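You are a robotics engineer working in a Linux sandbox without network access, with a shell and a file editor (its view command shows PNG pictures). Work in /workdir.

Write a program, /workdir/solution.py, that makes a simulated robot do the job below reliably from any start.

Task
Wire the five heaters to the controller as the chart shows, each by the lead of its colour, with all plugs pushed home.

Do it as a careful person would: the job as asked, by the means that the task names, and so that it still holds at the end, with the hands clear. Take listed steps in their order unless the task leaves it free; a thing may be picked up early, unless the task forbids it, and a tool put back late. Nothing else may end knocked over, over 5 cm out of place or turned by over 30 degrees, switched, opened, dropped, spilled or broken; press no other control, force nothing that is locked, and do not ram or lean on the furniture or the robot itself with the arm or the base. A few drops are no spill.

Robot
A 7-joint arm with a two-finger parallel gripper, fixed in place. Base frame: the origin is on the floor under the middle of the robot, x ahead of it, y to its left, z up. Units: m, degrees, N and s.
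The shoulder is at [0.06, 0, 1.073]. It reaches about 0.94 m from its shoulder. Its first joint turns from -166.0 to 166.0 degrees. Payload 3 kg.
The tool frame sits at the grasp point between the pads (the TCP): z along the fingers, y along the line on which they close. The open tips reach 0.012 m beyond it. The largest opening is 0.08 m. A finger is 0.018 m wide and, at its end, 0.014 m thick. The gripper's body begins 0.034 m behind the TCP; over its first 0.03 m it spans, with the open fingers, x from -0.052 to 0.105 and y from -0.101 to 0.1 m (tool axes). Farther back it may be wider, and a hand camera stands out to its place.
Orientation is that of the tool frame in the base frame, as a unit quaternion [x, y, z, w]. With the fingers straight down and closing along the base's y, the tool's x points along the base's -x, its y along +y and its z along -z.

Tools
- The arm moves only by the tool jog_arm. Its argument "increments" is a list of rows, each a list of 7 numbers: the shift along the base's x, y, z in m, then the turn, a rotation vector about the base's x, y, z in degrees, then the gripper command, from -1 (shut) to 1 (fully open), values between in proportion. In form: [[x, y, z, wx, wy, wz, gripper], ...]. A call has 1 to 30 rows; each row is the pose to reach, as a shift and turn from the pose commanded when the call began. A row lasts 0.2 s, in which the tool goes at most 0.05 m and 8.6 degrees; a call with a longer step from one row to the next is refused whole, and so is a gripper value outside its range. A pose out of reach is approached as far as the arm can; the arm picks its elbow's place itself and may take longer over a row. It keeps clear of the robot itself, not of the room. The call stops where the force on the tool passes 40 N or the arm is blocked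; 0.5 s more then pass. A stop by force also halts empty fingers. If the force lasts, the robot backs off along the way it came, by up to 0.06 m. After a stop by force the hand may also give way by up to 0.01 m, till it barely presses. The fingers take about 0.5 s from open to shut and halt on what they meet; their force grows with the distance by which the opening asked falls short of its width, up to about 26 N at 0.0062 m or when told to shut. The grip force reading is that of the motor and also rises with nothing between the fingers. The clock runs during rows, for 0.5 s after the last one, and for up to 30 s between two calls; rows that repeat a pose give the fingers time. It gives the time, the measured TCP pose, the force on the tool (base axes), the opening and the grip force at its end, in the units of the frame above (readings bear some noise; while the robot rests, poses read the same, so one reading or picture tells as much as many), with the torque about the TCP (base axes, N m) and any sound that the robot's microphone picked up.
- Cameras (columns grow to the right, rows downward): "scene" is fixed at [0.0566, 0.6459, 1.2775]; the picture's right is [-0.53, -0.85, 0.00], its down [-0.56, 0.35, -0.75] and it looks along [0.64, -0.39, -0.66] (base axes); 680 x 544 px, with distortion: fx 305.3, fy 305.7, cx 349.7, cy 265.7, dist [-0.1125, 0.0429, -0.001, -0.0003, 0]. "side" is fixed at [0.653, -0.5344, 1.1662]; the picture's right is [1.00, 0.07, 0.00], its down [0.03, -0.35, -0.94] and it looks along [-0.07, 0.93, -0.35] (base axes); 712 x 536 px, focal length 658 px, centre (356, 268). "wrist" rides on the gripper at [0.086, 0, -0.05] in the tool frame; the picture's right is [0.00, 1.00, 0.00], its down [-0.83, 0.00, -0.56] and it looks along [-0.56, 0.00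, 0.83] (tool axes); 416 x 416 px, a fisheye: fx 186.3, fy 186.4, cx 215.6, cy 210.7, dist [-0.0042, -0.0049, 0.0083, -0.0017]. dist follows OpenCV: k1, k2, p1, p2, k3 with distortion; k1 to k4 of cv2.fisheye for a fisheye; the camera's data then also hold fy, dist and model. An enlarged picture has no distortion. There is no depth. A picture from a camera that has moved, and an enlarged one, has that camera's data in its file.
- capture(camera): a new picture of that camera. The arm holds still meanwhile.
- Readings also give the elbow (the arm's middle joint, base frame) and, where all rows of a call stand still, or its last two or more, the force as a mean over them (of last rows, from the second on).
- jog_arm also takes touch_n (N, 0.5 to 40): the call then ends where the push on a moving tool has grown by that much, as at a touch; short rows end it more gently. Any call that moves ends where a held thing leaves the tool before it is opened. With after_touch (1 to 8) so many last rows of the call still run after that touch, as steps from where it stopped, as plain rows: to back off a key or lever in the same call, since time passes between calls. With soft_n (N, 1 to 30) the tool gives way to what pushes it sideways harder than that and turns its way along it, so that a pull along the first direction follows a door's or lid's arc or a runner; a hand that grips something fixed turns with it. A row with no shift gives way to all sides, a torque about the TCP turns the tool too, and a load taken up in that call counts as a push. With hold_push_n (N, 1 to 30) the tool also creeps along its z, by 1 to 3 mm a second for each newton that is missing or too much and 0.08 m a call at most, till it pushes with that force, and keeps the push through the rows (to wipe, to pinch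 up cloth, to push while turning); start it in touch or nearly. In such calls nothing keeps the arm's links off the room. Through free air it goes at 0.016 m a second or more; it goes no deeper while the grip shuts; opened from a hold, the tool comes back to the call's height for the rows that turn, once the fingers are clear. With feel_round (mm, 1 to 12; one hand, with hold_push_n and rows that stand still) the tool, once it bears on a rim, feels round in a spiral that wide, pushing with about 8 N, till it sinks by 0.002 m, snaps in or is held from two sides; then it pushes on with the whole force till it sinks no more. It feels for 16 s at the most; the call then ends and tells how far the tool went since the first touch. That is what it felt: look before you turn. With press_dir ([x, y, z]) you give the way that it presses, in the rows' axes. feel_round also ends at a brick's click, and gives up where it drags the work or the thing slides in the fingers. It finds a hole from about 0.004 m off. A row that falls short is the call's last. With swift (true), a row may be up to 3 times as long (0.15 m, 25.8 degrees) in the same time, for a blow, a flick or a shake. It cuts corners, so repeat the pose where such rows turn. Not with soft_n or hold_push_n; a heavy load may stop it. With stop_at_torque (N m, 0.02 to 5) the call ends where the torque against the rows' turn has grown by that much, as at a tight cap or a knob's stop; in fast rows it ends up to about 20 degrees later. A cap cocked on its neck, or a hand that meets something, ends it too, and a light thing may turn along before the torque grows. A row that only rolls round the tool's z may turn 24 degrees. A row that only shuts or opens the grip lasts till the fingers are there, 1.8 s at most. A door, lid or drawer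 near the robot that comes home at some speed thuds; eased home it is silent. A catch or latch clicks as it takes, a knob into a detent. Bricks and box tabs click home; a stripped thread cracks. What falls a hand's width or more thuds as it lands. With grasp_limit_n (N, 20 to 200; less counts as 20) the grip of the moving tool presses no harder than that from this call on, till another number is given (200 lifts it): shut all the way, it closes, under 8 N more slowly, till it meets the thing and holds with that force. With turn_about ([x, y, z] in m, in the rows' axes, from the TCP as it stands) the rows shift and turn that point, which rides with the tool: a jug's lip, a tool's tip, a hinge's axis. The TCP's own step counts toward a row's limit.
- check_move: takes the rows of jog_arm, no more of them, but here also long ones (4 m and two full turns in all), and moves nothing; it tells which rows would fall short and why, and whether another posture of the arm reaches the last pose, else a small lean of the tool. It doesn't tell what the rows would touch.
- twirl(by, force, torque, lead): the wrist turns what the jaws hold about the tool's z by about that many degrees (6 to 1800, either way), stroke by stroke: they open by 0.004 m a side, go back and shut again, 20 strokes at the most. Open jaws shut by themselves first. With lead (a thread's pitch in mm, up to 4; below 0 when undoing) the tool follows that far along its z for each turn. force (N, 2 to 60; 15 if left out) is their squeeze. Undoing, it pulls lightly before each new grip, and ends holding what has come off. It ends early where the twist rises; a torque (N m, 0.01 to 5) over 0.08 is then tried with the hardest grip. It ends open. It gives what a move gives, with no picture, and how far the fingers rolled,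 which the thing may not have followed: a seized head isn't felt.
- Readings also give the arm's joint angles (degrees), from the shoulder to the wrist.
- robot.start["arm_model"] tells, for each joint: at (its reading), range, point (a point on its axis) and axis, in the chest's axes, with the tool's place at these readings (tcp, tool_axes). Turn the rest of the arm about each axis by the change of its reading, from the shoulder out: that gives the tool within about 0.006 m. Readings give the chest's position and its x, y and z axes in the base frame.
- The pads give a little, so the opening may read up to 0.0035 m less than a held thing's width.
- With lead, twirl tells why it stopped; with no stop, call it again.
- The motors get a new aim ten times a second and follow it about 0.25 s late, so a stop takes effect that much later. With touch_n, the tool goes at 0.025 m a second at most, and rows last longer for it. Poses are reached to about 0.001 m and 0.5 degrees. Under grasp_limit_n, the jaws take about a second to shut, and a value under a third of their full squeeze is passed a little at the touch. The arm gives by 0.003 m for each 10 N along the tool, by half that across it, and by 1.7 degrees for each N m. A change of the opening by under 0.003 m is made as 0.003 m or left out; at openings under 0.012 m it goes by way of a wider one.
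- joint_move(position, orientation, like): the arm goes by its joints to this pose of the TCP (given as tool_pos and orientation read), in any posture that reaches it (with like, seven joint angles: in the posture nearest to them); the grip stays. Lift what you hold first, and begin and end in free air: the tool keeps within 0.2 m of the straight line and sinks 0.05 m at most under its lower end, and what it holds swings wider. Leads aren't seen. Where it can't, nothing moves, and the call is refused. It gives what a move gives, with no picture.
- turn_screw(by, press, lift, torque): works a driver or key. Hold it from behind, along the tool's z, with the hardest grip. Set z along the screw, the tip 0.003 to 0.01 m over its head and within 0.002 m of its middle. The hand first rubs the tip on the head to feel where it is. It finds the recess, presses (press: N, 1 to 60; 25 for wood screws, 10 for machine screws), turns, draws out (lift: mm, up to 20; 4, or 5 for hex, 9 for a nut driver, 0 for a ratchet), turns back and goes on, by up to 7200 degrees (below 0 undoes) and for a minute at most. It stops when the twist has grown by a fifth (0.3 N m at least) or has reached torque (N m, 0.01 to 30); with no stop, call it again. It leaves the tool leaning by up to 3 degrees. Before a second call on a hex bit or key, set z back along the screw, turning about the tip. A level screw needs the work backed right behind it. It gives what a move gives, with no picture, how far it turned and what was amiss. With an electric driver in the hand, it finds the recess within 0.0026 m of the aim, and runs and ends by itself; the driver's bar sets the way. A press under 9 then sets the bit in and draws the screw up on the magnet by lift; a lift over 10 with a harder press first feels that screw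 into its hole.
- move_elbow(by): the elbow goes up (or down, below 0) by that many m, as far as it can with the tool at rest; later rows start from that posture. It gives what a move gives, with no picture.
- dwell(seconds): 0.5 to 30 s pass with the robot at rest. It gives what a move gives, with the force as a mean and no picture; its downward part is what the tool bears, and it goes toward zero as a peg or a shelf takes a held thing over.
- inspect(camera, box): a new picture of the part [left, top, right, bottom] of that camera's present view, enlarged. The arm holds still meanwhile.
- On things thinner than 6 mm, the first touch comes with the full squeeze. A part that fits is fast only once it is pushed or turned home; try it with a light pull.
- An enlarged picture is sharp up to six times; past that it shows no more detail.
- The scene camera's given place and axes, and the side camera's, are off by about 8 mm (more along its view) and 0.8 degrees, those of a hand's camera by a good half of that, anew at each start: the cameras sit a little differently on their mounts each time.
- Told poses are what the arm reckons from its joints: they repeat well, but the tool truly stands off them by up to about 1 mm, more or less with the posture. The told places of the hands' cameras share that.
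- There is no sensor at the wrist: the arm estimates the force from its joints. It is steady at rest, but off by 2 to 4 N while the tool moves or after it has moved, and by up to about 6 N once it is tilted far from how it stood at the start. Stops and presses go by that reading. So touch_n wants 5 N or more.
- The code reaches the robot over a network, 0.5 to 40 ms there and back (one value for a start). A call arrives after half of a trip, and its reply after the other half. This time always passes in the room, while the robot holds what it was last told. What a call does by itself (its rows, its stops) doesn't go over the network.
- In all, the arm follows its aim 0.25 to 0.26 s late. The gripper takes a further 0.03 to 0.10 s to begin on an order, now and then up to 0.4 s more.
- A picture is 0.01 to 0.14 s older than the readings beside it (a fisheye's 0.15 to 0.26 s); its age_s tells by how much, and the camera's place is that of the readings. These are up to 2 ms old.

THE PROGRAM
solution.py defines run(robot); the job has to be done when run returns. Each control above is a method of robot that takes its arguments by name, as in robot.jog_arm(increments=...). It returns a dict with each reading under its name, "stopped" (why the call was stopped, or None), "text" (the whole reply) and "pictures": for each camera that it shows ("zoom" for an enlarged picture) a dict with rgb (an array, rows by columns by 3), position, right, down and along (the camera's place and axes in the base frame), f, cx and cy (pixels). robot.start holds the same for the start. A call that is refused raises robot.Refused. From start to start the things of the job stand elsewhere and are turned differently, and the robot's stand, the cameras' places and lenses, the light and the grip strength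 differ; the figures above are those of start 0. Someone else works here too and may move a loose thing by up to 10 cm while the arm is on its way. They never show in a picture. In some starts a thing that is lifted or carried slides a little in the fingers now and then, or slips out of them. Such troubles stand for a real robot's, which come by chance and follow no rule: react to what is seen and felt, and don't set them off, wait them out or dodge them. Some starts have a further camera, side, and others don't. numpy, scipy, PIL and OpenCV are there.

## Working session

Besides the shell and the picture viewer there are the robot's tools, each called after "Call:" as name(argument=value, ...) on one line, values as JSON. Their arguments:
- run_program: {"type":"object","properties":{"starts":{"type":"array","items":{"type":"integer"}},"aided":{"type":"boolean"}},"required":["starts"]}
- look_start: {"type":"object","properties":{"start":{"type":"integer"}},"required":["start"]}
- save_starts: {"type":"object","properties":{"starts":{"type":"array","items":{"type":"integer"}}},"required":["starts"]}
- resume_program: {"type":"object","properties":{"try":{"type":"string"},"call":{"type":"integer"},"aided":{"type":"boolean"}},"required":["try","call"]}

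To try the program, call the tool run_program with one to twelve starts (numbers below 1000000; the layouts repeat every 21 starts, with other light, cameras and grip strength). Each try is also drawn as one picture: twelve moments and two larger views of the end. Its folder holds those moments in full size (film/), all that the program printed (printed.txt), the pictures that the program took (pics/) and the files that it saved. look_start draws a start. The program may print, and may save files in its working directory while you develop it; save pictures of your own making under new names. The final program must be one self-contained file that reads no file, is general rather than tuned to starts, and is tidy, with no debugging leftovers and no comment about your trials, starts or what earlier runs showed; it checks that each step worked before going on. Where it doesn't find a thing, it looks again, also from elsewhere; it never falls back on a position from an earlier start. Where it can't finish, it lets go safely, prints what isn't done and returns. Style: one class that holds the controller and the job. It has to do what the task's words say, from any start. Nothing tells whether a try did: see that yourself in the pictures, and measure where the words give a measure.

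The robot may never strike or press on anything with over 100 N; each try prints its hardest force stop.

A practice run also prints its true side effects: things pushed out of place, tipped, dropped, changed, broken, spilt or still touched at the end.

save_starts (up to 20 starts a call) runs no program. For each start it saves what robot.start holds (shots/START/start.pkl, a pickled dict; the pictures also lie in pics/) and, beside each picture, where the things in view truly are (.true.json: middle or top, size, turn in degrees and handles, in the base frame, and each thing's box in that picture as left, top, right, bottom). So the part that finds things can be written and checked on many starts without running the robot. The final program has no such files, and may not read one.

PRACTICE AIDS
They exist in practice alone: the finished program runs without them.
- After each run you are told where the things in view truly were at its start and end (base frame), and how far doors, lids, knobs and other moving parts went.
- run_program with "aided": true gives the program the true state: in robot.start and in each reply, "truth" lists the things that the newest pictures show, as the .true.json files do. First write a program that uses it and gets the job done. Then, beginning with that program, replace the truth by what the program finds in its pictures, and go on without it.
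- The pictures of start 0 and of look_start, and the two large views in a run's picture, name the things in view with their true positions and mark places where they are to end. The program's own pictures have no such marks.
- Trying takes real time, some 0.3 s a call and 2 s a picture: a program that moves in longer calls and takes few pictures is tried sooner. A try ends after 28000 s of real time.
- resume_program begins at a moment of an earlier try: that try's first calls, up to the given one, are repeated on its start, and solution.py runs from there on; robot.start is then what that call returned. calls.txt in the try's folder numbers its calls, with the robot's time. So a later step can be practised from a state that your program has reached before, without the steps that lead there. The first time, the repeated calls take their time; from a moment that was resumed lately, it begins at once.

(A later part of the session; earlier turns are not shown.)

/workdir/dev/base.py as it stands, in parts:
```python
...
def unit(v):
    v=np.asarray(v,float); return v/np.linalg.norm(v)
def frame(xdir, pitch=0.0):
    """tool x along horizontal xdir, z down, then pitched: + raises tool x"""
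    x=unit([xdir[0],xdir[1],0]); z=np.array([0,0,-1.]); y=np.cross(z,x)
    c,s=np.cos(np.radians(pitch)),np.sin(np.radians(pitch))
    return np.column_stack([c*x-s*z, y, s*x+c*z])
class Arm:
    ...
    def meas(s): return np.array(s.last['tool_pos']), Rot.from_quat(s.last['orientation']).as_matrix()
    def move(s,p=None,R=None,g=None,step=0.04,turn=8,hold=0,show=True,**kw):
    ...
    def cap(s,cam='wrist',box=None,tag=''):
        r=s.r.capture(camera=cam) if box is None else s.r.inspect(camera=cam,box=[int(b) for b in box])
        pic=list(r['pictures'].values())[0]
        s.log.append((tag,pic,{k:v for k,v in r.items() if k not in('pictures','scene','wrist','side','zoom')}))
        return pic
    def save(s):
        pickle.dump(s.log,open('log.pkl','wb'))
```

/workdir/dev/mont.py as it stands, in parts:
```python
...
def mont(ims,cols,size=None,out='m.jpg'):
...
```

View /workdir/m.jpg

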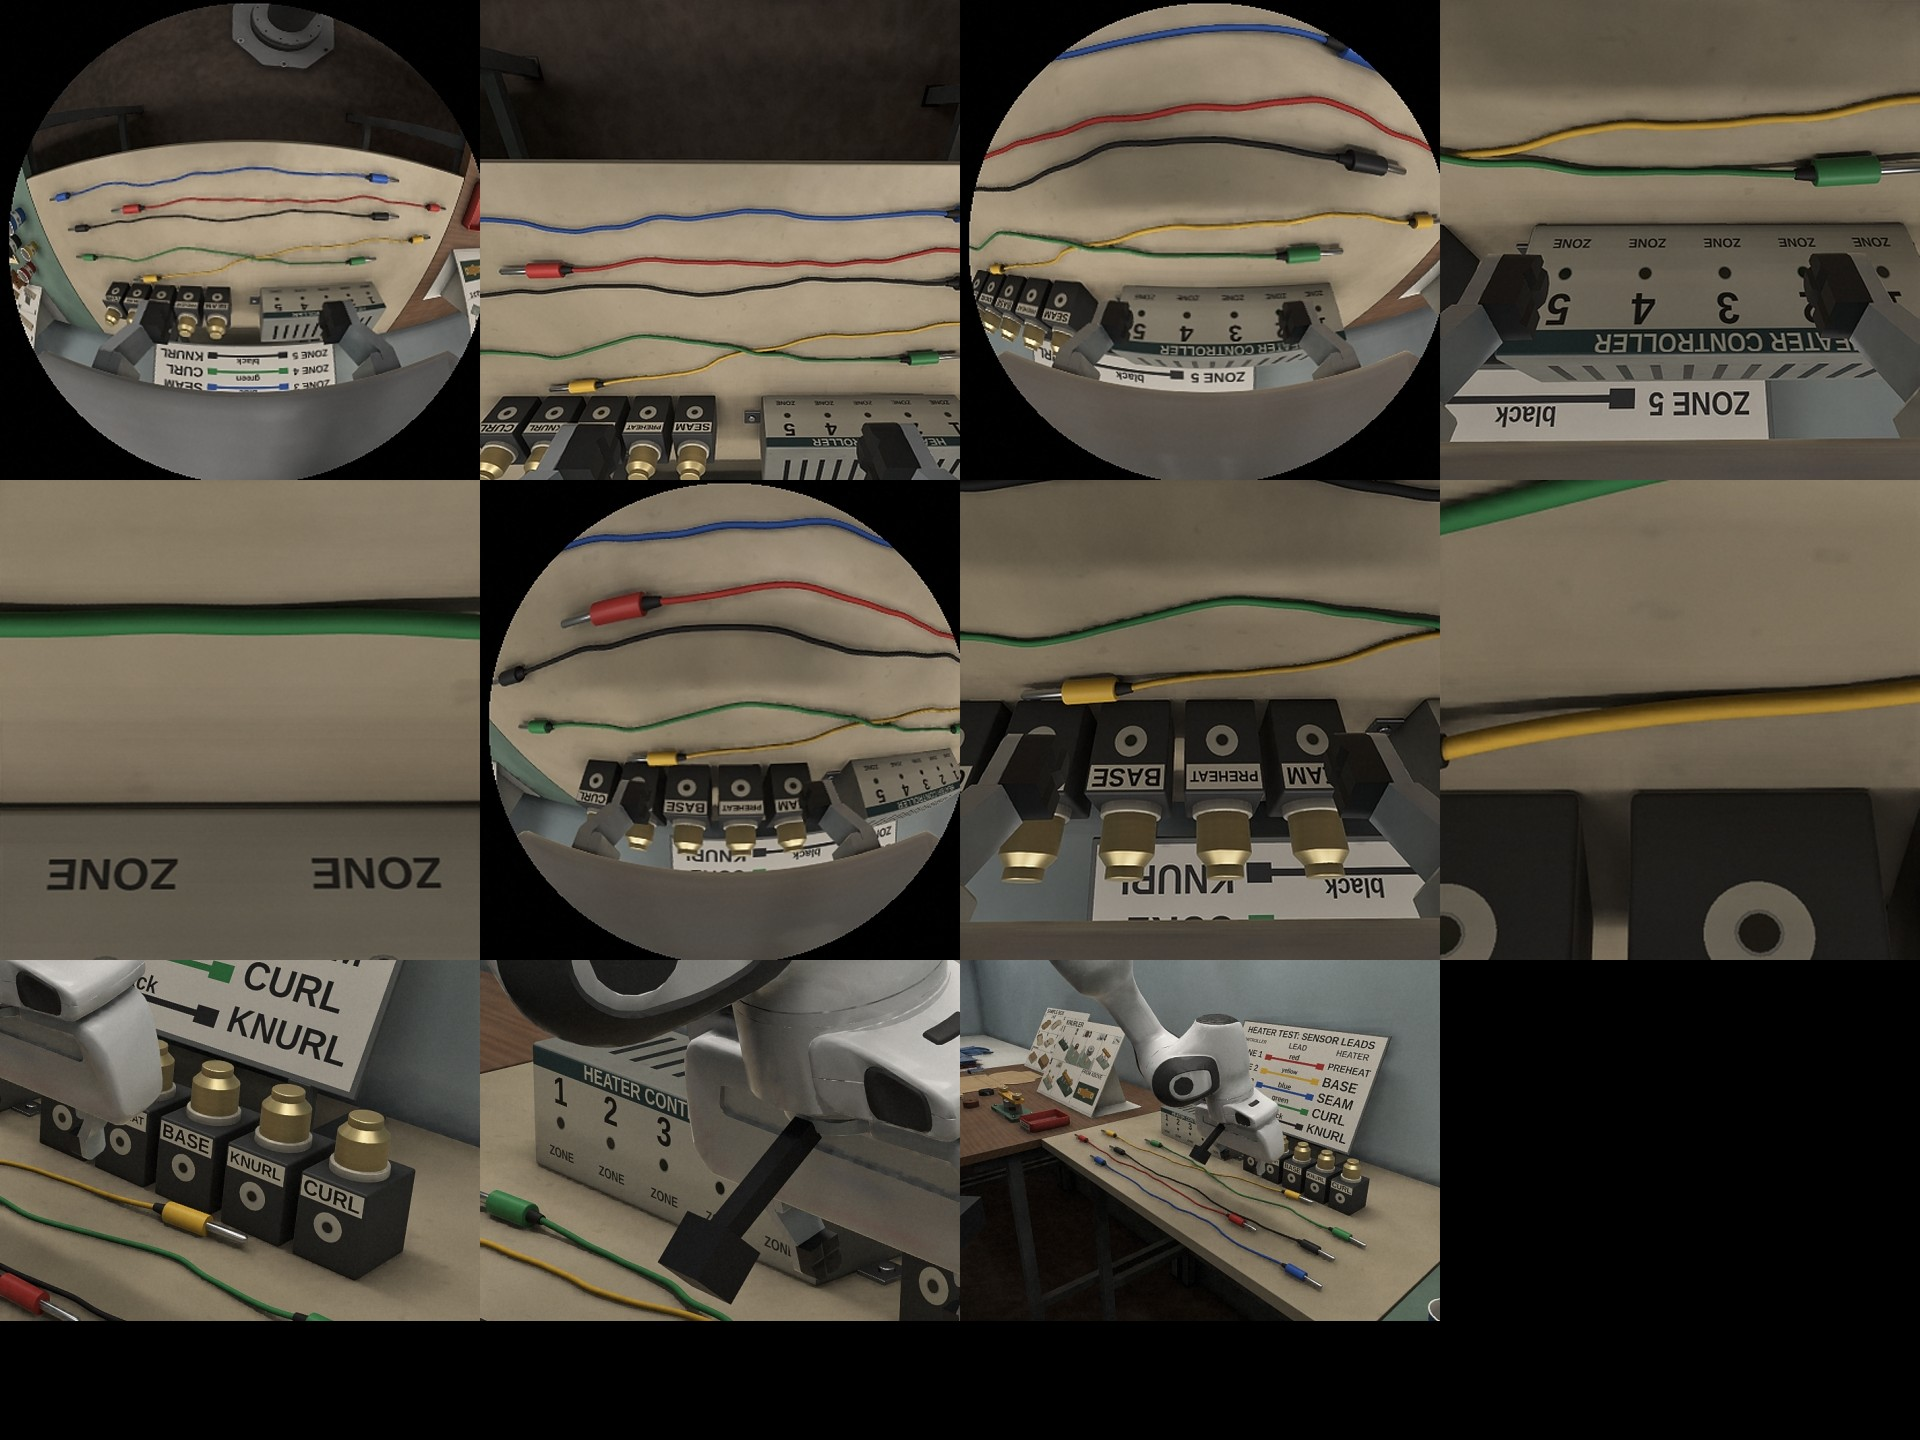

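```bash
cd /workdir; python3 - <<'EOF'
import cv2
from dev.mont import mont
d='runs/002_start0/pics/'
mont([d+'006_zoom.png',d+'011_zoom.png'],2,832,'m.jpg')
im=cv2.imread('shots/4/pics/000_side.png')[0:260,80:380]
im2=cv2.imread('shots/10/pics/000_side.png')[0:260,412:712]
im3=cv2.imread('shots/17/pics/000_side.png')[0:260,60:360]
mont([cv2.convertScaleAbs(i,alpha=1.8) for i in (im,im2,im3)],3,660,'m2.jpg')
EOF
```

```text
(no output)
```

View /workdir/m.jpg

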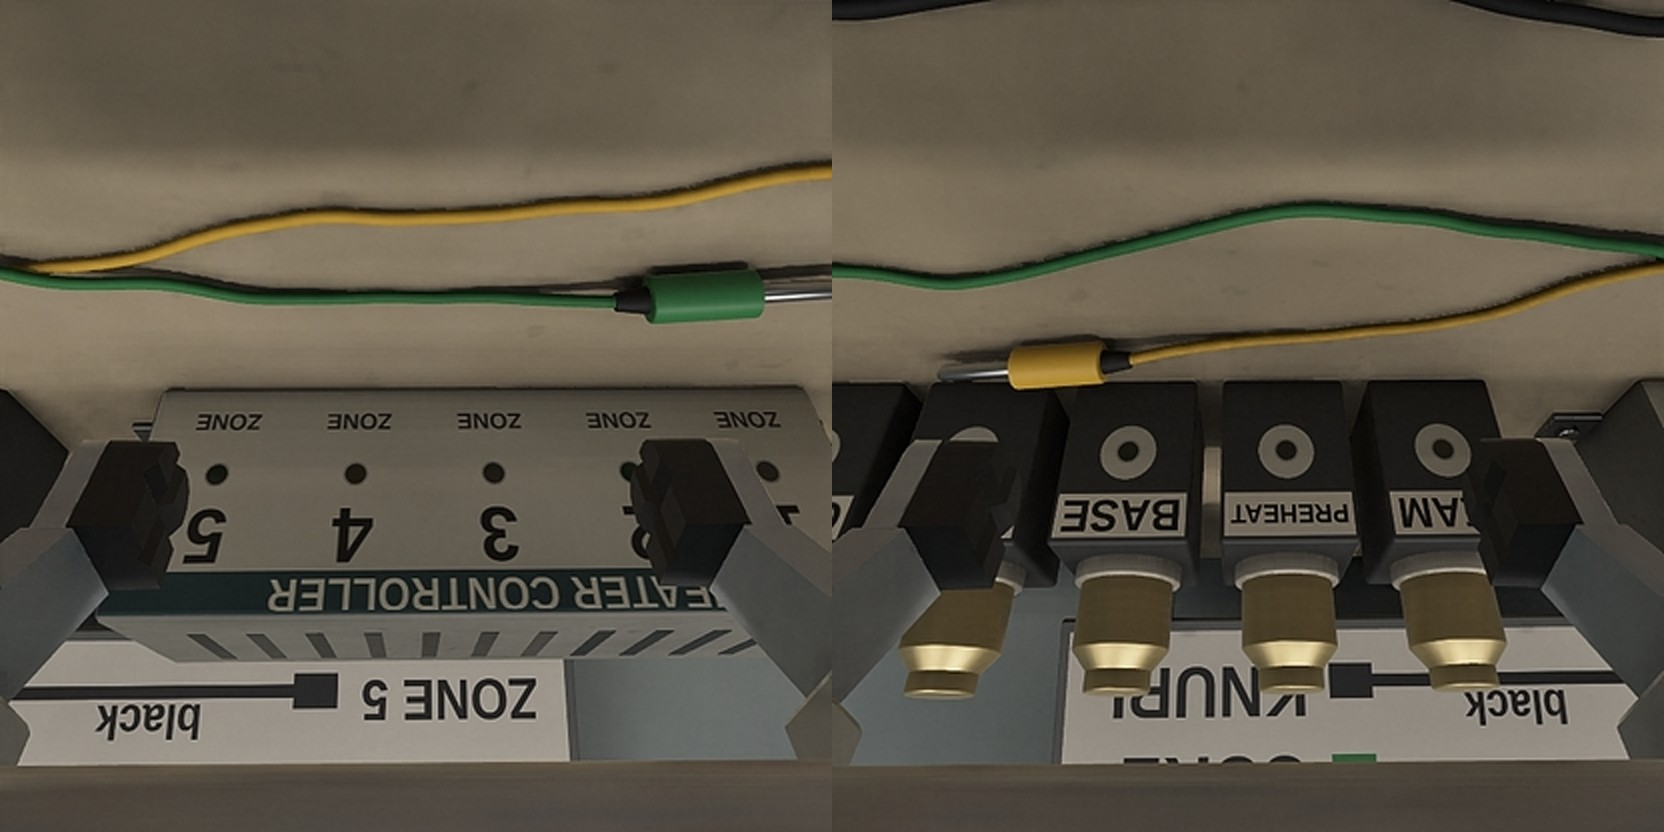

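View /workdir/m2.jpg

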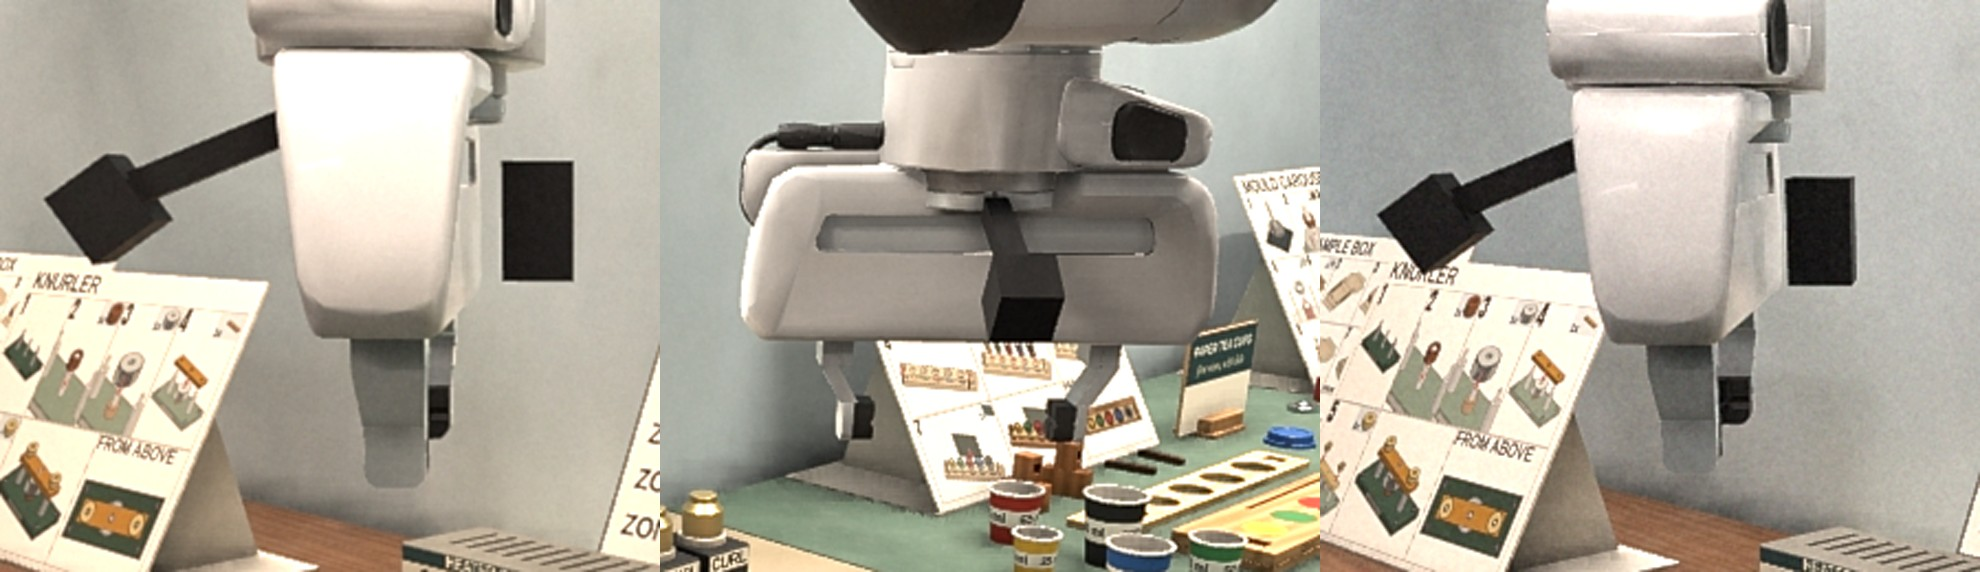

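```bash
cd /workdir; cat > dev/geo.py <<'EOF'
import numpy as np, cv2, pickle
from scipy.spatial.transform import Rotation as Rot
np.set_printoptions(precision=4, suppress=True, linewidth=200)
def axes(p): return np.array([p['right'],p['down'],p['along']],float)
def project(p,X):
    X=np.asarray(X,float); c=(X-p['position'])@axes(p).T
    x,y,z=c[...,0],c[...,1],c[...,2]
    m=p.get('model'); fy=p.get('fy',p['f'])
    if m=='fisheye':
        r=np.hypot(x,y)+1e-12; t=np.arctan2(r,z); k=p['dist']; t2=t*t
        s=t*(1+t2*(k[0]+t2*(k[1]+t2*(k[2]+t2*k[3]))))/r; a,b=x*s,y*s
    else:
        a,b=x/z,y/z
        if m:
            k=p['dist']; r2=a*a+b*b; s=1+r2*(k[0]+r2*(k[1]+r2*k[4]))
            a,b=a*s+2*k[2]*a*b+k[3]*(r2+2*a*a), b*s+k[2]*(r2+2*b*b)+2*k[3]*a*b
    return np.stack([p['f']*a+p['cx'],fy*b+p['cy']],-1)
def ray(p,uv):
    uv=np.asarray(uv,float)
    d=np.stack([(uv[...,0]-p['cx'])/p['f'],(uv[...,1]-p['cy'])/p.get('fy',p['f']),np.ones(uv.shape[:-1])],-1)
    return d@axes(p)
def hit(p,uv,o,n):
    d=ray(p,uv); t=((np.asarray(o)-p['position'])@n)/(d@n); return p['position']+d*t[...,None]
EOF
python3 - <<'EOF'
from dev.geo import *
s=pickle.load(open('shots/4/start.pkl','rb')); p=s['pictures']['side']; T=np.array(s['tool_pos'])
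def tool(px,y):
    uv=np.array(px)/2.2+[80,0]
    X=hit(p,uv,T+[0,y,0],np.array([0,1.,0]))-T
    return np.array([-X[0],X[1],-X[2]])*1000
for n,px,y in [('tipL',(363,488),-.054),('tipR',(424,488),-.054),('hand bl',(318,338),-.1),('hand br',(440,338),-.1),('box bl',(503,281),-.015),('box br',(574,281),-.015),('box tr',(574,161),-.015),('cam low',(95,262),-.012),('cam front',(45,200),-.012),('cam top',(107,153),-.012),('cam in',(155,222),-.012),('hand tl',(275,55),-.09),('hand tr',(470,55),-.09)]:
    print(n,tool(px,y))
L=pickle.load(open('runs/002_start0/log.pkl','rb'))
u=np.array([1,-1,0])/2**.5; v=np.array([1,1,0])/2**.5; B=np.array([u,v,[0,0,1]]); c=np.array([0.564,0.332,0.7295])
pc,ph=L[3][1],L[6][1]
up=np.array([0,0,1.])
def T(p,px,z=0): return B@(hit(p,np.array(px)/2,c+z*up,up)-c)*1000
def F(p,px,vv): return B@(hit(p,np.array(px)/2,c+vv/1000*v,v)-c)*1000
print('ctrl bottom',T(pc,(163,392)),T(pc,(800,386)))
vv=T(pc,(480,389))[1]
for px in [(217,474),(356,474),(493,473),(767,471),(480,612),(480,572)]: print(F(pc,px,vv))
print('heater bottom',[T(ph,(x-832,382)) for x in (1078,1195,1226,1345,1368,1486)])
vv=T(ph,(1285-832,381))[1]
for px in [(1128,451),(1285,450),(1443,449),(1258,450),(1313,450),(1275,450),(1296,450),(1290,491),(1290,534),(1290,538)]: print(F(ph,(px[0]-832,px[1]),vv))
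print('brass',F(ph,(1290-832,694),vv+17),F(ph,(1243-832,640),vv+25),F(ph,(1337-832,640),vv+25))
print('plug',[T(ph,(x-832,y),0.0075) for x,y in [(938,376),(1010,368),(1103,364),(1132,361),(1055,344),(1055,386)]])
print('plug',[T(pc,(x,y),0.0075) for x,y in [(615,301),(648,299),(762,294),(705,272),(705,321)]])
EOF
```

```text
tipL [ 10.4217 -54.      12.2489]
tipR [ -7.4706 -54.      12.325 ]
hand bl [  14.5712 -100.      -35.3942]
hand br [ -16.9424 -100.      -35.3307]
box bl [-30.0513 -15.     -45.5859]
box br [-52.0351 -15.     -45.5597]
box tr [-52.2151 -15.     -81.4983]
cam low [ 95.8306 -12.     -51.3539]
cam front [109.5988 -12.     -69.9572]
cam top [ 89.7334 -12.     -83.8405]
cam in [ 76.6053 -12.     -63.3874]
hand tl [  23.9356  -90.     -105.9031]
hand tr [ -25.5642  -90.     -105.9997]
ctrl bottom [-29.6336 148.0743   0.    ] [-279.4738  143.5607    0.    ]
[-58.8972 145.8027  33.7804]
[-108.3301  145.8027   33.8163]
[-157.1087  145.8027   33.4904]
[-255.0716  145.8027   32.8359]
[-149.5122  145.8027   77.0679]
[-150.2812  145.8027   65.7629]
heater bottom [array([195.5377, 138.5822,   0.    ]), array([150.833 , 138.8216,   0.    ]), array([138.9598, 138.8852,   0.    ]), array([ 93.2718, 139.1299,   0.    ]), array([ 84.421 , 139.1773,   0.    ]), array([ 38.9091, 139.421 ,   0.    ])]
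[172.8362 138.2474  27.6776]
[117.5288 138.2474  27.5033]
[ 61.644  138.2474  27.3296]
[127.0554 138.2474  27.4702]
[107.6464 138.2474  27.5377]
[121.0575 138.2474  27.491 ]
[113.6468 138.2474  27.5168]
[116.4519 138.2474  41.9054]
[117.1104 138.2474  55.6914]
[117.1686 138.2474  56.9117]
brass [118.1491 155.2474  96.1871] [132.3252 163.2474  81.0287] [101.682  163.2474  81.1634]
plug [array([239.5808, 120.9873,   7.5   ]), array([212.7427, 115.7288,   7.5   ]), array([180.2164, 113.2637,   7.5   ]), array([170.0168, 111.3755,   7.5   ]), array([193.6133, 100.7973,   7.5   ]), array([200.2588, 128.2463,   7.5   ])]
plug [array([-189.5996,   78.9399,    7.5   ]), array([-199.2421,   77.9557,    7.5   ]), array([-232.3608,   75.5326,    7.5   ]), array([-211.7795,   65.3785,    7.5   ]), array([-220.4225,   89.3024,    7.5   ])]
```

Call:
save_starts(starts=[21,22,23,24,25,26,27,28,29,30,31,32,33,34,35,36,37,38,39,40])

```text
shots/21: start.pkl, pics/000_scene.true.json, pics/000_wrist.true.json, pics/000_side.true.json
shots/22: start.pkl, pics/000_scene.true.json, pics/000_wrist.true.json, pics/000_side.true.json
shots/23: start.pkl, pics/000_scene.true.json, pics/000_wrist.true.json, pics/000_side.true.json
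shots/24: start.pkl, pics/000_scene.true.json, pics/000_wrist.true.json, pics/000_side.true.json
shots/25: start.pkl, pics/000_scene.true.json, pics/000_wrist.true.json, pics/000_side.true.json
shots/26: start.pkl, pics/000_scene.true.json, pics/000_wrist.true.json, pics/000_side.true.json
shots/27: start.pkl, pics/000_scene.true.json, pics/000_wrist.true.json, pics/000_side.true.json
shots/28: start.pkl, pics/000_scene.true.json, pics/000_wrist.true.json, pics/000_side.true.json
shots/29: start.pkl, pics/000_scene.true.json, pics/000_wrist.true.json, pics/000_side.true.json
shots/30: start.pkl, pics/000_scene.true.json, pics/000_wrist.true.json, pics/000_side.true.json
shots/31: start.pkl, pics/000_scene.true.json, pics/000_wrist.true.json, pics/000_side.true.json
shots/32: start.pkl, pics/000_scene.true.json, pics/000_wrist.true.json, pics/000_side.true.json
shots/33: start.pkl, pics/000_scene.true.json, pics/000_wrist.true.json, pics/000_side.true.json
shots/34: start.pkl, pics/000_scene.true.json, pics/000_wrist.true.json, pics/000_side.true.json
shots/35: start.pkl, pics/000_scene.true.json, pics/000_wrist.true.json, pics/000_side.true.json
shots/36: start.pkl, pics/000_scene.true.json, pics/000_wrist.true.json, pics/000_side.true.json
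shots/37: start.pkl, pics/000_scene.true.json, pics/000_wrist.true.json, pics/000_side.true.json
shots/38: start.pkl, pics/000_scene.true.json, pics/000_wrist.true.json, pics/000_side.true.json
shots/39: start.pkl, pics/000_scene.true.json, pics/000_wrist.true.json, pics/000_side.true.json
shots/40: start.pkl, pics/000_scene.true.json, pics/000_wrist.true.json, pics/000_side.true.json
```

```bash
cd /workdir; cat >> dev/geo.py <<'EOF'
import json
def plugs(i):
    th={}
    for c in ['scene','side','wrist']:
        try: T=json.load(open(f'/workdir/shots/{i}/pics/000_{c}.true.json'))['things']
        except FileNotFoundError: continue
        for t in T:
            if 'plug' in t['name']: th[(t['name'],tuple(t['centre']))]=t
    return list(th.values())
def ortho(p,o,ex,ey,w,h,res):
    X,Y=np.meshgrid((np.arange(int(w/res))+.5)*res-w/2,(np.arange(int(h/res))+.5)*res-h/2)
    uv=project(p,o+X[...,None]*ex+Y[...,None]*ey).astype(np.float32)
    return cv2.remap(p['rgb'],uv[...,0],uv[...,1],cv2.INTER_CUBIC)
u0=np.array([1,-1,0])/2**.5; v0=np.array([1,1,0])/2**.5; up=np.array([0,0,1.])
EOF
python3 - <<'EOF'
from dev.geo import *
from dev.mont import mont
ims=[]
for i in range(20):
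    s=pickle.load(open(f'shots/{i}/start.pkl','rb')); p=s['pictures']['side']
    o=0.17*u0+0.6*v0+0.7295*up
    im=cv2.convertScaleAbs(ortho(p,o,u0,-v0,1.0,0.56,0.002)[...,::-1],alpha=1.3)
    cv2.putText(im,str(i),(5,25),0,0.9,(0,255,255),2)
    for r in (0.75,0.8,0.85):
        sh=np.array([0.06,0,0])-o
        cv2.circle(im,(int(250+sh@u0/.002),int(140-sh@v0/.002)),int(r/.002),(255,0,255),1)
    ims.append(im)
    s2=pickle.load(open(f'shots/{i+21}/start.pkl','rb'))
    print(i,list(s2['pictures']),s2['tool_pos'],s['tool_pos'],plugs(i)[0]['centre'],plugs(i+21)[0]['centre'])
mont(ims,4,None,'m.jpg')
EOF
```

```text
0 ['scene', 'wrist', 'side'] [0.1427, 0.4433, 1.1026] [0.3931, 0.1911, 1.0888] [0.253, 0.568, 0.737] [0.253, 0.568, 0.737]
1 ['scene', 'wrist', 'side'] [0.3625, 0.4267, 1.0586] [0.4676, 0.1295, 1.0234] [0.188, 0.499, 0.737] [0.188, 0.499, 0.737]
2 ['scene', 'wrist', 'side'] [0.4826, -0.022, 1.013] [0.0871, 0.4988, 1.0514] [0.161, 0.528, 0.737] [0.161, 0.528, 0.737]
3 ['scene', 'wrist', 'side'] [0.4454, -0.0878, 1.0064] [0.444, 0.2216, 1.0779] [0.253, 0.546, 0.737] [0.253, 0.546, 0.737]
4 ['scene', 'wrist', 'side'] [0.4076, 0.2628, 1.0399] [0.4699, -0.1217, 1.0016] [0.195, 0.521, 0.737] [0.195, 0.521, 0.737]
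5 ['scene', 'wrist', 'side'] [0.3692, 0.3686, 1.0396] [0.4492, 0.0414, 1.0592] [0.234, 0.515, 0.737] [0.234, 0.515, 0.737]
6 ['scene', 'wrist', 'side'] [0.4546, 0.0511, 1.0455] [0.3378, 0.3483, 1.0699] [0.313, 0.382, 0.737] [0.313, 0.382, 0.737]
7 ['scene', 'wrist', 'side'] [0.5425, -0.0237, 1.0444] [0.3894, 0.0447, 1.0424] [0.256, 0.56, 0.737] [0.256, 0.56, 0.737]
8 ['scene', 'wrist', 'side'] [0.3554, 0.4327, 1.069] [0.2085, 0.4597, 1.0603] [0.494, 0.435, 0.737] [0.494, 0.435, 0.737]
9 ['scene', 'wrist', 'side'] [0.3378, 0.4466, 1.0616] [0.2946, 0.4552, 1.0144] [0.244, 0.592, 0.737] [0.244, 0.592, 0.737]
10 ['scene', 'wrist', 'side'] [0.1079, 0.4627, 1.084] [0.3931, 0.1633, 1.0097] [0.306, 0.524, 0.737] [0.306, 0.524, 0.737]
11 ['scene', 'wrist', 'side'] [0.4459, -0.1586, 1.1026] [0.3666, 0.4234, 1.0258] [0.285, 0.415, 0.737] [0.285, 0.415, 0.737]
12 ['scene', 'wrist', 'side'] [0.3974, -0.0151, 1.0969] [0.1768, 0.4063, 1.109] [0.268, 0.497, 0.737] [0.268, 0.497, 0.737]
13 ['scene', 'wrist', 'side'] [0.1949, 0.4106, 1.0027] [0.0809, 0.4732, 1.0249] [0.238, 0.592, 0.737] [0.238, 0.592, 0.737]
14 ['scene', 'wrist', 'side'] [0.3624, 0.3223, 1.0956] [0.3627, 0.4267, 1.0886] [0.304, 0.386, 0.737] [0.304, 0.386, 0.737]
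15 ['scene', 'wrist', 'side'] [0.1402, 0.3594, 1.0481] [0.5472, -0.0318, 1.0711] [0.272, 0.696, 0.737] [0.272, 0.696, 0.737]
16 ['scene', 'wrist', 'side'] [0.4825, 0.0497, 1.0677] [0.2403, 0.4726, 1.0785] [0.244, 0.636, 0.737] [0.244, 0.636, 0.737]
17 ['scene', 'wrist', 'side'] [0.3522, 0.3338, 1.0888] [0.4849, -0.0221, 1.0137] [0.285, 0.486, 0.737] [0.285, 0.486, 0.737]
18 ['scene', 'wrist', 'side'] [0.385, 0.2619, 1.086] [0.446, 0.279, 1.0165] [0.269, 0.354, 0.737] [0.269, 0.354, 0.737]
19 ['scene', 'wrist', 'side'] [0.1521, 0.5276, 1.0756] [0.3898, 0.1285, 1.0587] [0.239, 0.572, 0.737] [0.239, 0.572, 0.737]
```

View /workdir/m.jpg

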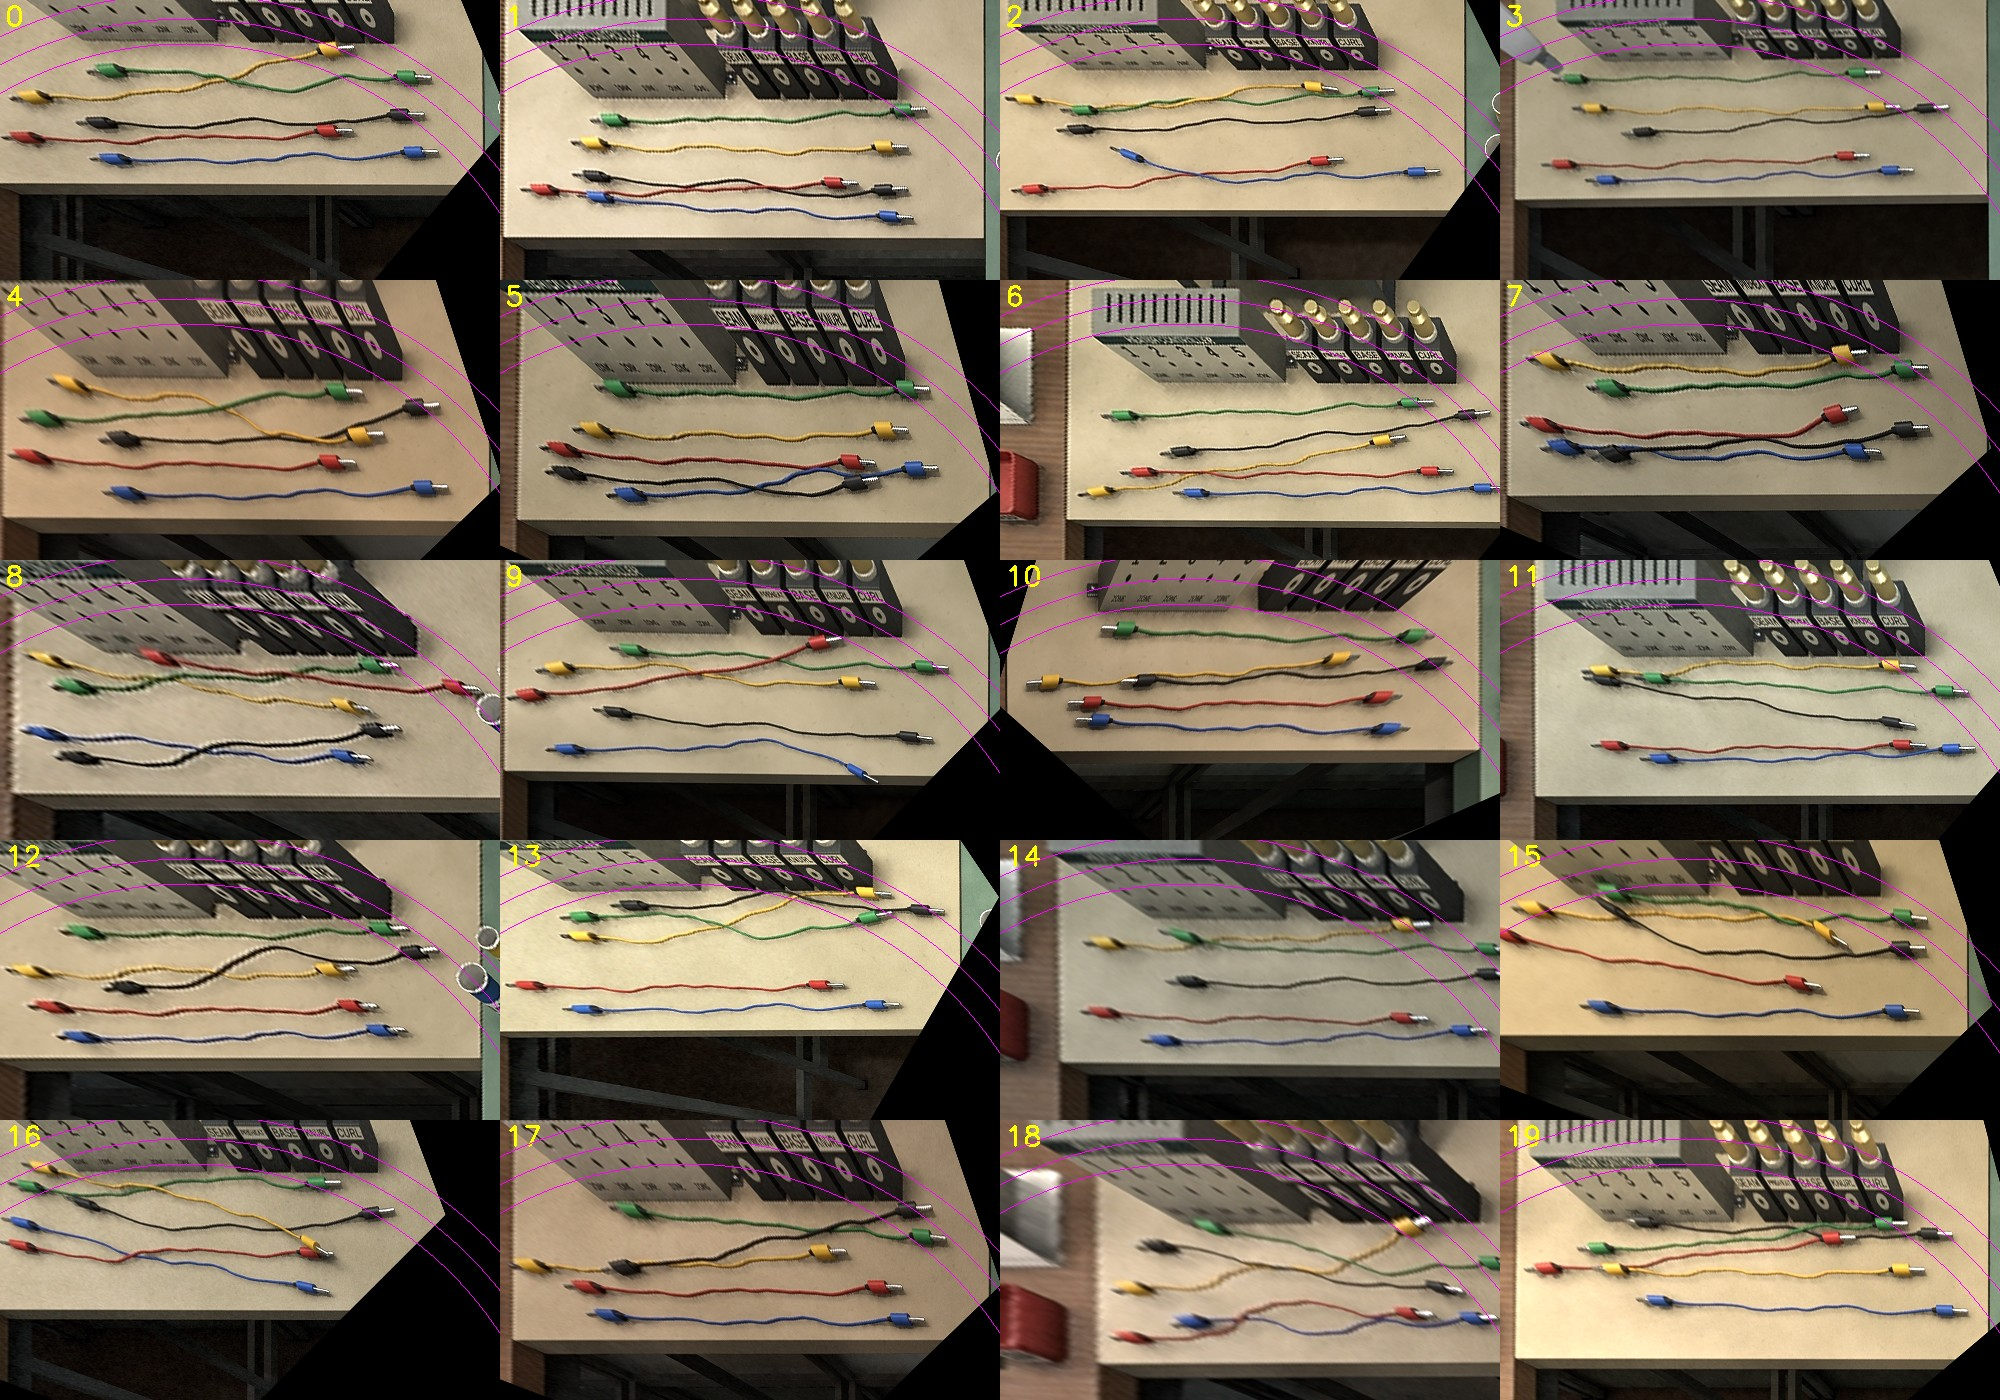

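```bash
cd /workdir; cat > dev/kin.py <<'EOF'
import numpy as np, pickle
from scipy.spatial.transform import Rotation as Rot
def rod(a,t):
    K=np.array([[0,-a[2],a[1]],[a[2],0,-a[0]],[-a[1],a[0],0]]); return np.eye(3)+np.sin(t)*K+(1-np.cos(t))*K@K
class Kin:
    def __init__(s,start):
        m=start['arm_model']; s.q0=np.radians(m['at']); s.lim=np.radians(m['range'])
        o=np.array(start['chest position']); s.pt=np.array(m['point'])+o; s.ax=np.array(m['axis']); s.ax/=np.linalg.norm(s.ax,axis=1)[:,None]
        s.tcp=np.array(m['tcp'])+o; s.R0=Rot.from_quat(start['orientation']).as_matrix()
    def fk(s,q):
        R=np.eye(3); t=np.zeros(3); A=[];P=[]
        for i in range(7):
            A.append(R@s.ax[i]); P.append(R@s.pt[i]+t)
            Q=rod(s.ax[i],q[i]-s.q0[i]); t=t+R@(s.pt[i]-Q@s.pt[i]); R=R@Q
        p=R@s.tcp+t; A=np.array(A);P=np.array(P)
        return p,R@s.R0,np.vstack([np.cross(A,p-P).T,A.T]),P
    def ik(s,p,R,q,it=100,centre=0.3):
        q=np.array(q,float); mid=s.lim.mean(1); half=(s.lim[:,1]-s.lim[:,0])/2
        for k in range(it):
            pp,RR,J,_=s.fk(q)
            e=np.r_[p-pp,Rot.from_matrix(R@RR.T).as_rotvec()]
            Ji=J.T@np.linalg.inv(J@J.T+1e-4*np.eye(6))
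            x=(q-mid)/half
            g=-centre*x**5 if k<it-15 else 0*x
            d=Ji@e+(np.eye(7)-Ji@J)@g
            d*=min(1,0.3/np.abs(d).max())
            q=np.clip(q+d,s.lim[:,0],s.lim[:,1])
        pp,RR,J,P=s.fk(q)
        e=np.r_[p-pp,Rot.from_matrix(R@RR.T).as_rotvec()]
        return q,np.linalg.norm(e[:3])+0.1*np.linalg.norm(e[3:]),np.degrees(np.minimum(q-s.lim[:,0],s.lim[:,1]-q).min()),P
EOF
python3 - <<'EOF'
from dev.geo import *
from dev.kin import *
from dev.base import frame
K=Kin(pickle.load(open('shots/0/start.pkl','rb')))
rng=np.random.default_rng(0)
def sols(p,R,n=14):
    out=[]
    for k in range(n):
        q=np.radians([np.degrees(np.arctan2(p[1],p[0]))+rng.uniform(-40,40),rng.uniform(0,50),rng.uniform(-60,60),rng.uniform(40,120),rng.uniform(-140,140),rng.uniform(0,90),rng.uniform(-200,110)])
        q,e,m,P=K.ik(p,R,q,it=80)
        if e<5e-4 and not any(np.abs(q-o[0]).max()<0.4 for o in out): out.append((q,m,P[3]))
    return sorted(out,key=lambda o:-o[1])
def W(u,v,z): return u*u0+v*v0+(0.7295+z)*up
print(np.array([0.564,0.332,0])@u0,np.array([0.564,0.332,0])@v0)
for name,p,d in [('zone1',W(-0.09,0.73,0.04),v0),('zone5',W(0.11,0.73,0.04),v0),('seam',W(0.22,0.73,0.035),v0),('curl',W(0.45,0.74,0.035),v0),('curl18',W(0.58,0.67,0.035),v0),('left',W(-0.2,0.6,0.015),-u0),('left',W(-0.05,0.52,0.015),-u0),('right',W(0.45,0.6,0.015),u0),('right14',W(0.67,0.66,0.015),u0),('pinchR14',W(0.67,0.66,0.025),v0)]:
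    for opt,R in (('A',frame(-d,-25)),('B',frame(d,35))):
        print(name,opt)
        for q,m,el in sols(p,R)[:3]: print('     ',np.degrees(q).round(0),round(m),el.round(2))
EOF
```

```text
0.16404877323527894 0.6335676759431464
zone1 A
      [ 42.  49.  11. 101. -58.  11.  57.] 44 [0.27 0.21 1.22]
      [ 85.  53. -26. 101.  57.  11. -27.] 44 [0.12 0.29 1.2 ]
      [ 58.  47.  -5. 105. -22.   3.  32.] 36 [0.22 0.24 1.23]
zone1 B
      [  26.   54.   29.   98. -105.   19.  -89.] 45 [0.31 0.17 1.2 ]
      [ 55.  50.  -7.  95. -91.  -1. -82.] 32 [0.24 0.24 1.21]
      [  71.   51.  -21.  107.  -30.  -12. -131.] 21 [0.18 0.27 1.21]
zone5 A
      [ 13.  51.  23. 102. -62.  10.  39.] 43 [0.34 0.1  1.21]
      [ 56.  48. -12. 103.  58.   8. -52.] 41 [0.24 0.23 1.22]
      [ 39.  46.   2. 108.  18.   1. -22.] 34 [0.28 0.18 1.23]
zone5 B
      [  12.   54.   22.   96. -103.    3. -103.] 36 [0.35 0.09 1.2 ]
      [ 41.  50.   8.  94. 103.  -5.  74.] 28 [0.28 0.2  1.21]
      [-94. -63. 133. 101. 114.  28.  99.] 20 [0.14 0.3  1.17]
seam A
      [ 39.  50.  -5.  99.  49.  10. -56.] 43 [0.29 0.18 1.21]
      [  6.  53.  22. 100. -42.   8.  11.] 41 [0.35 0.06 1.2 ]
      [ 21.  50.  10. 103.   5.   4. -24.] 37 [0.33 0.12 1.22]
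seam B
      [40. 51. -5. 94. 92.  8. 84.] 35 [0.29 0.19 1.21]
      [   3.   57.   21.   95.  -79.   -2. -136.] 31 [0.37 0.04 1.18]
      [  6.  66.  42.  76. 113. -23.  28.] 10 [0.37 0.09 1.15]
curl A
      [  8.  65.   9.  70.  14.  25. -47.] 34 [0.38 0.05 1.13]
      [ 25.  66. -16.  67.  49.  33. -63.] 33 [0.36 0.11 1.13]
      [ -3.  67.  23.  70. -10.  25. -33.] 32 [0.38 0.02 1.12]
curl B
      [ 31.  67. -24.  70.  79.  32.  97.] 22 [0.35 0.13 1.13]
      [ -24.   84.   54.   71.  -61.   24. -193.] 15 [ 0.38 -0.07  1.06]
curl18 A
      [  3.  71.   0.  57.  28.  37. -63.] 28 [0.39 0.01 1.1 ]
      [-11.  73.  24.  58.  -5.  35. -49.] 26 [ 0.38 -0.03  1.09]
curl18 B
      [ 15.  72. -22.  60.  72.  40.  94.] 25 [0.38 0.06 1.1 ]
left A
      [  71.   42.   -4.  111.   59.   30. -120.] 57 [0.15 0.25 1.25]
      [  43.   44.   23.  115.   26.   19. -100.] 52 [0.24 0.21 1.25]
      [ 26.  51.  37. 116. -10.  17. -74.] 48 [0.3  0.17 1.22]
left B
      [ 53.  43.  13. 112.  60.  29.  52.] 56 [0.21 0.23 1.25]
      [ 77.  43. -14. 110.  78.  43.  46.] 56 [0.14 0.26 1.25]
left A
      [  66.   32.  -12.  131.   70.   33. -144.] 43 [0.17 0.21 1.3 ]
      [  33.   32.   20.  134.   48.   19. -131.] 40 [0.24 0.15 1.3 ]
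      [-10.  53.  48. 134. -45.  18. -64.] 40 [0.35 0.01 1.22]
left B
      [ 68.  34. -19. 129.  78.  46.  28.] 45 [0.17 0.21 1.29]
      [ 44.  32.   5. 130.  67.  35.  32.] 44 [0.22 0.17 1.3 ]
      [ 16.  37.  32. 133.  47.  22.  43.] 41 [0.28 0.11 1.28]
right A
      [ 48.  61. -38.  99.  26.  20.  50.] 38 [0.3  0.19 1.17]
right B
      [ 21.  51. -12.  97. -58.  25. -68.] 48 [0.34 0.09 1.21]
      [ -6.  53.  21.  95. -84.  42. -60.] 46 [ 0.36 -0.    1.2 ]
      [ 37.  55. -29. 100. -32.  16. -83.] 44 [0.32 0.15 1.19]
right14 A
right14 B
pinchR14 A
pinchR14 B
```

```bash
cd /workdir; cat >> dev/base.py <<'EOF'
UP=np.array([0,0,1.]); U0=unit([1,-1,0]); V0=unit([1,1,0])
CAM=np.array([0.086,0,-0.05]); CAX=np.array([[0,1,0],[-0.8267,0,-0.5627],[-0.5627,0,0.8267]])
def fishpx(cp,ax,X):
    c=(np.asarray(X)-cp)@ax.T; r=np.hypot(c[...,0],c[...,1])+1e-9; t=np.arctan2(r,c[...,2])/r*186.3
    return np.stack([215.6+c[...,0]*t,210.7+c[...,1]*t],-1)
def zoom(a,pts,tag='',pad=4):
    p,R=a.meas(); uv=fishpx(p+R@CAM,CAX@R.T,np.array(pts))
    lo,hi=uv.min(0)-pad,uv.max(0)+pad
    return a.cap(box=np.clip([*lo,*hi],0,416),tag=tag)
def look(a,target,heading,pitch,dist):
    R=frame(-np.asarray(heading),-pitch); along=R@CAX[2]
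    a.move(np.asarray(target)-along*dist-R@CAM,R)
def rz(v,deg): return Rot.from_euler('z',deg,degrees=True).apply(v)
def truth(a,name):
    return [t for t in a.r.capture(camera='side')['truth'] if name in t['name']]
EOF
cat > dev/e2.py <<'EOF'
def run(robot):
    a=Arm(robot); c=np.array([0.564,0.332,0.7295])
    for du,dv,z in ((-0.157,0.145,0.033),(0.172,0.139,0.028)):
        t=c+du*U0+dv*V0+z*UP
        for yaw,pitch,dist in ((0,25,0.22),(35,10,0.24),(-35,30,0.24),(0,0,0.24)):
            look(a,t,rz(V0,yaw),pitch,dist)
            zoom(a,[t+s*U0*0.125+UP*h for s in(-1,1) for h in (-.02,.04)],'sock')
    t=c+0.33*V0+0.19*UP
    look(a,t,V0,45,0.42); a.cap(tag='chart')
    zoom(a,[t+s*U0*0.2+UP*h for s in(-1,1) for h in (-.13,.13)],'chart')
    # option A pick
    P=np.array([0.253,0.568,0.7295]); d=rz([1,0,0],136)
    R=frame(-d,-23); T=P-0.006*d
    a.move(T+0.2*UP,R,g=0)
    a.move(T+0.06*UP); a.cap(tag='pre')
    a.move(T+0.03*UP)
    r=a.move(T+0.005*UP,step=0.003,touch_n=6)
    print(r['text'])
    a.move(a.p+0.002*UP)
    a.move(g=-1,hold=3); a.cap(tag='held')
    a.move(a.p+0.06*UP); a.cap(tag='held'); a.cap(box=[175,235,255,315],tag='heldz')
    print(truth(a,'red'))
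    T2=c-0.255*U0+0.07*V0
    a.move(T2+0.07*UP,frame(-V0,-23)); a.cap(tag='held'); a.cap(box=[175,235,255,315],tag='heldz')
    print(truth(a,'red'))
    T2=c-0.33*U0+0.03*V0
    a.move(T2+0.07*UP); a.move(T2+0.017*UP,step=0.01); a.move(g=0,hold=3); a.move(T2+0.12*UP); a.cap()
    print(truth(a,'red'))
    # option B pick of the blue left plug
    P=np.array([0.34,0.424,0.7295]); d=rz([1,0,0],138)
    R=frame(d,35); T=P-0.006*d
    r=robot.joint_move(position=list(T+0.15*UP),orientation=list(Rot.from_matrix(R).as_quat()),like=[50,35,5,120,65,35,35]); print(r['text'])
    a.last=r; a.p,a.R=T+0.15*UP,R
    a.move(T+0.06*UP); a.cap(tag='pre')
    a.move(T+0.03*UP)
    r=a.move(T+0.005*UP,step=0.003,touch_n=6)
    a.move(a.p+0.002*UP)
    a.move(g=-1,hold=3); a.cap(tag='held')
    a.move(a.p+0.08*UP); a.cap(tag='held'); a.cap(box=[145,170,285,310],tag='heldz')
    print(truth(a,'blue'))
    T2=c-0.157*U0+0.07*V0
    a.move(T2+0.07*UP,frame(V0,35)); a.move(T2+0.041*UP); a.cap(tag='held'); a.cap(box=[145,130,285,310],tag='heldz')
    print(truth(a,'blue'))
    a.save()
EOF
cat dev/base.py dev/e2.py > solution.py
```

```text
(no output)
```

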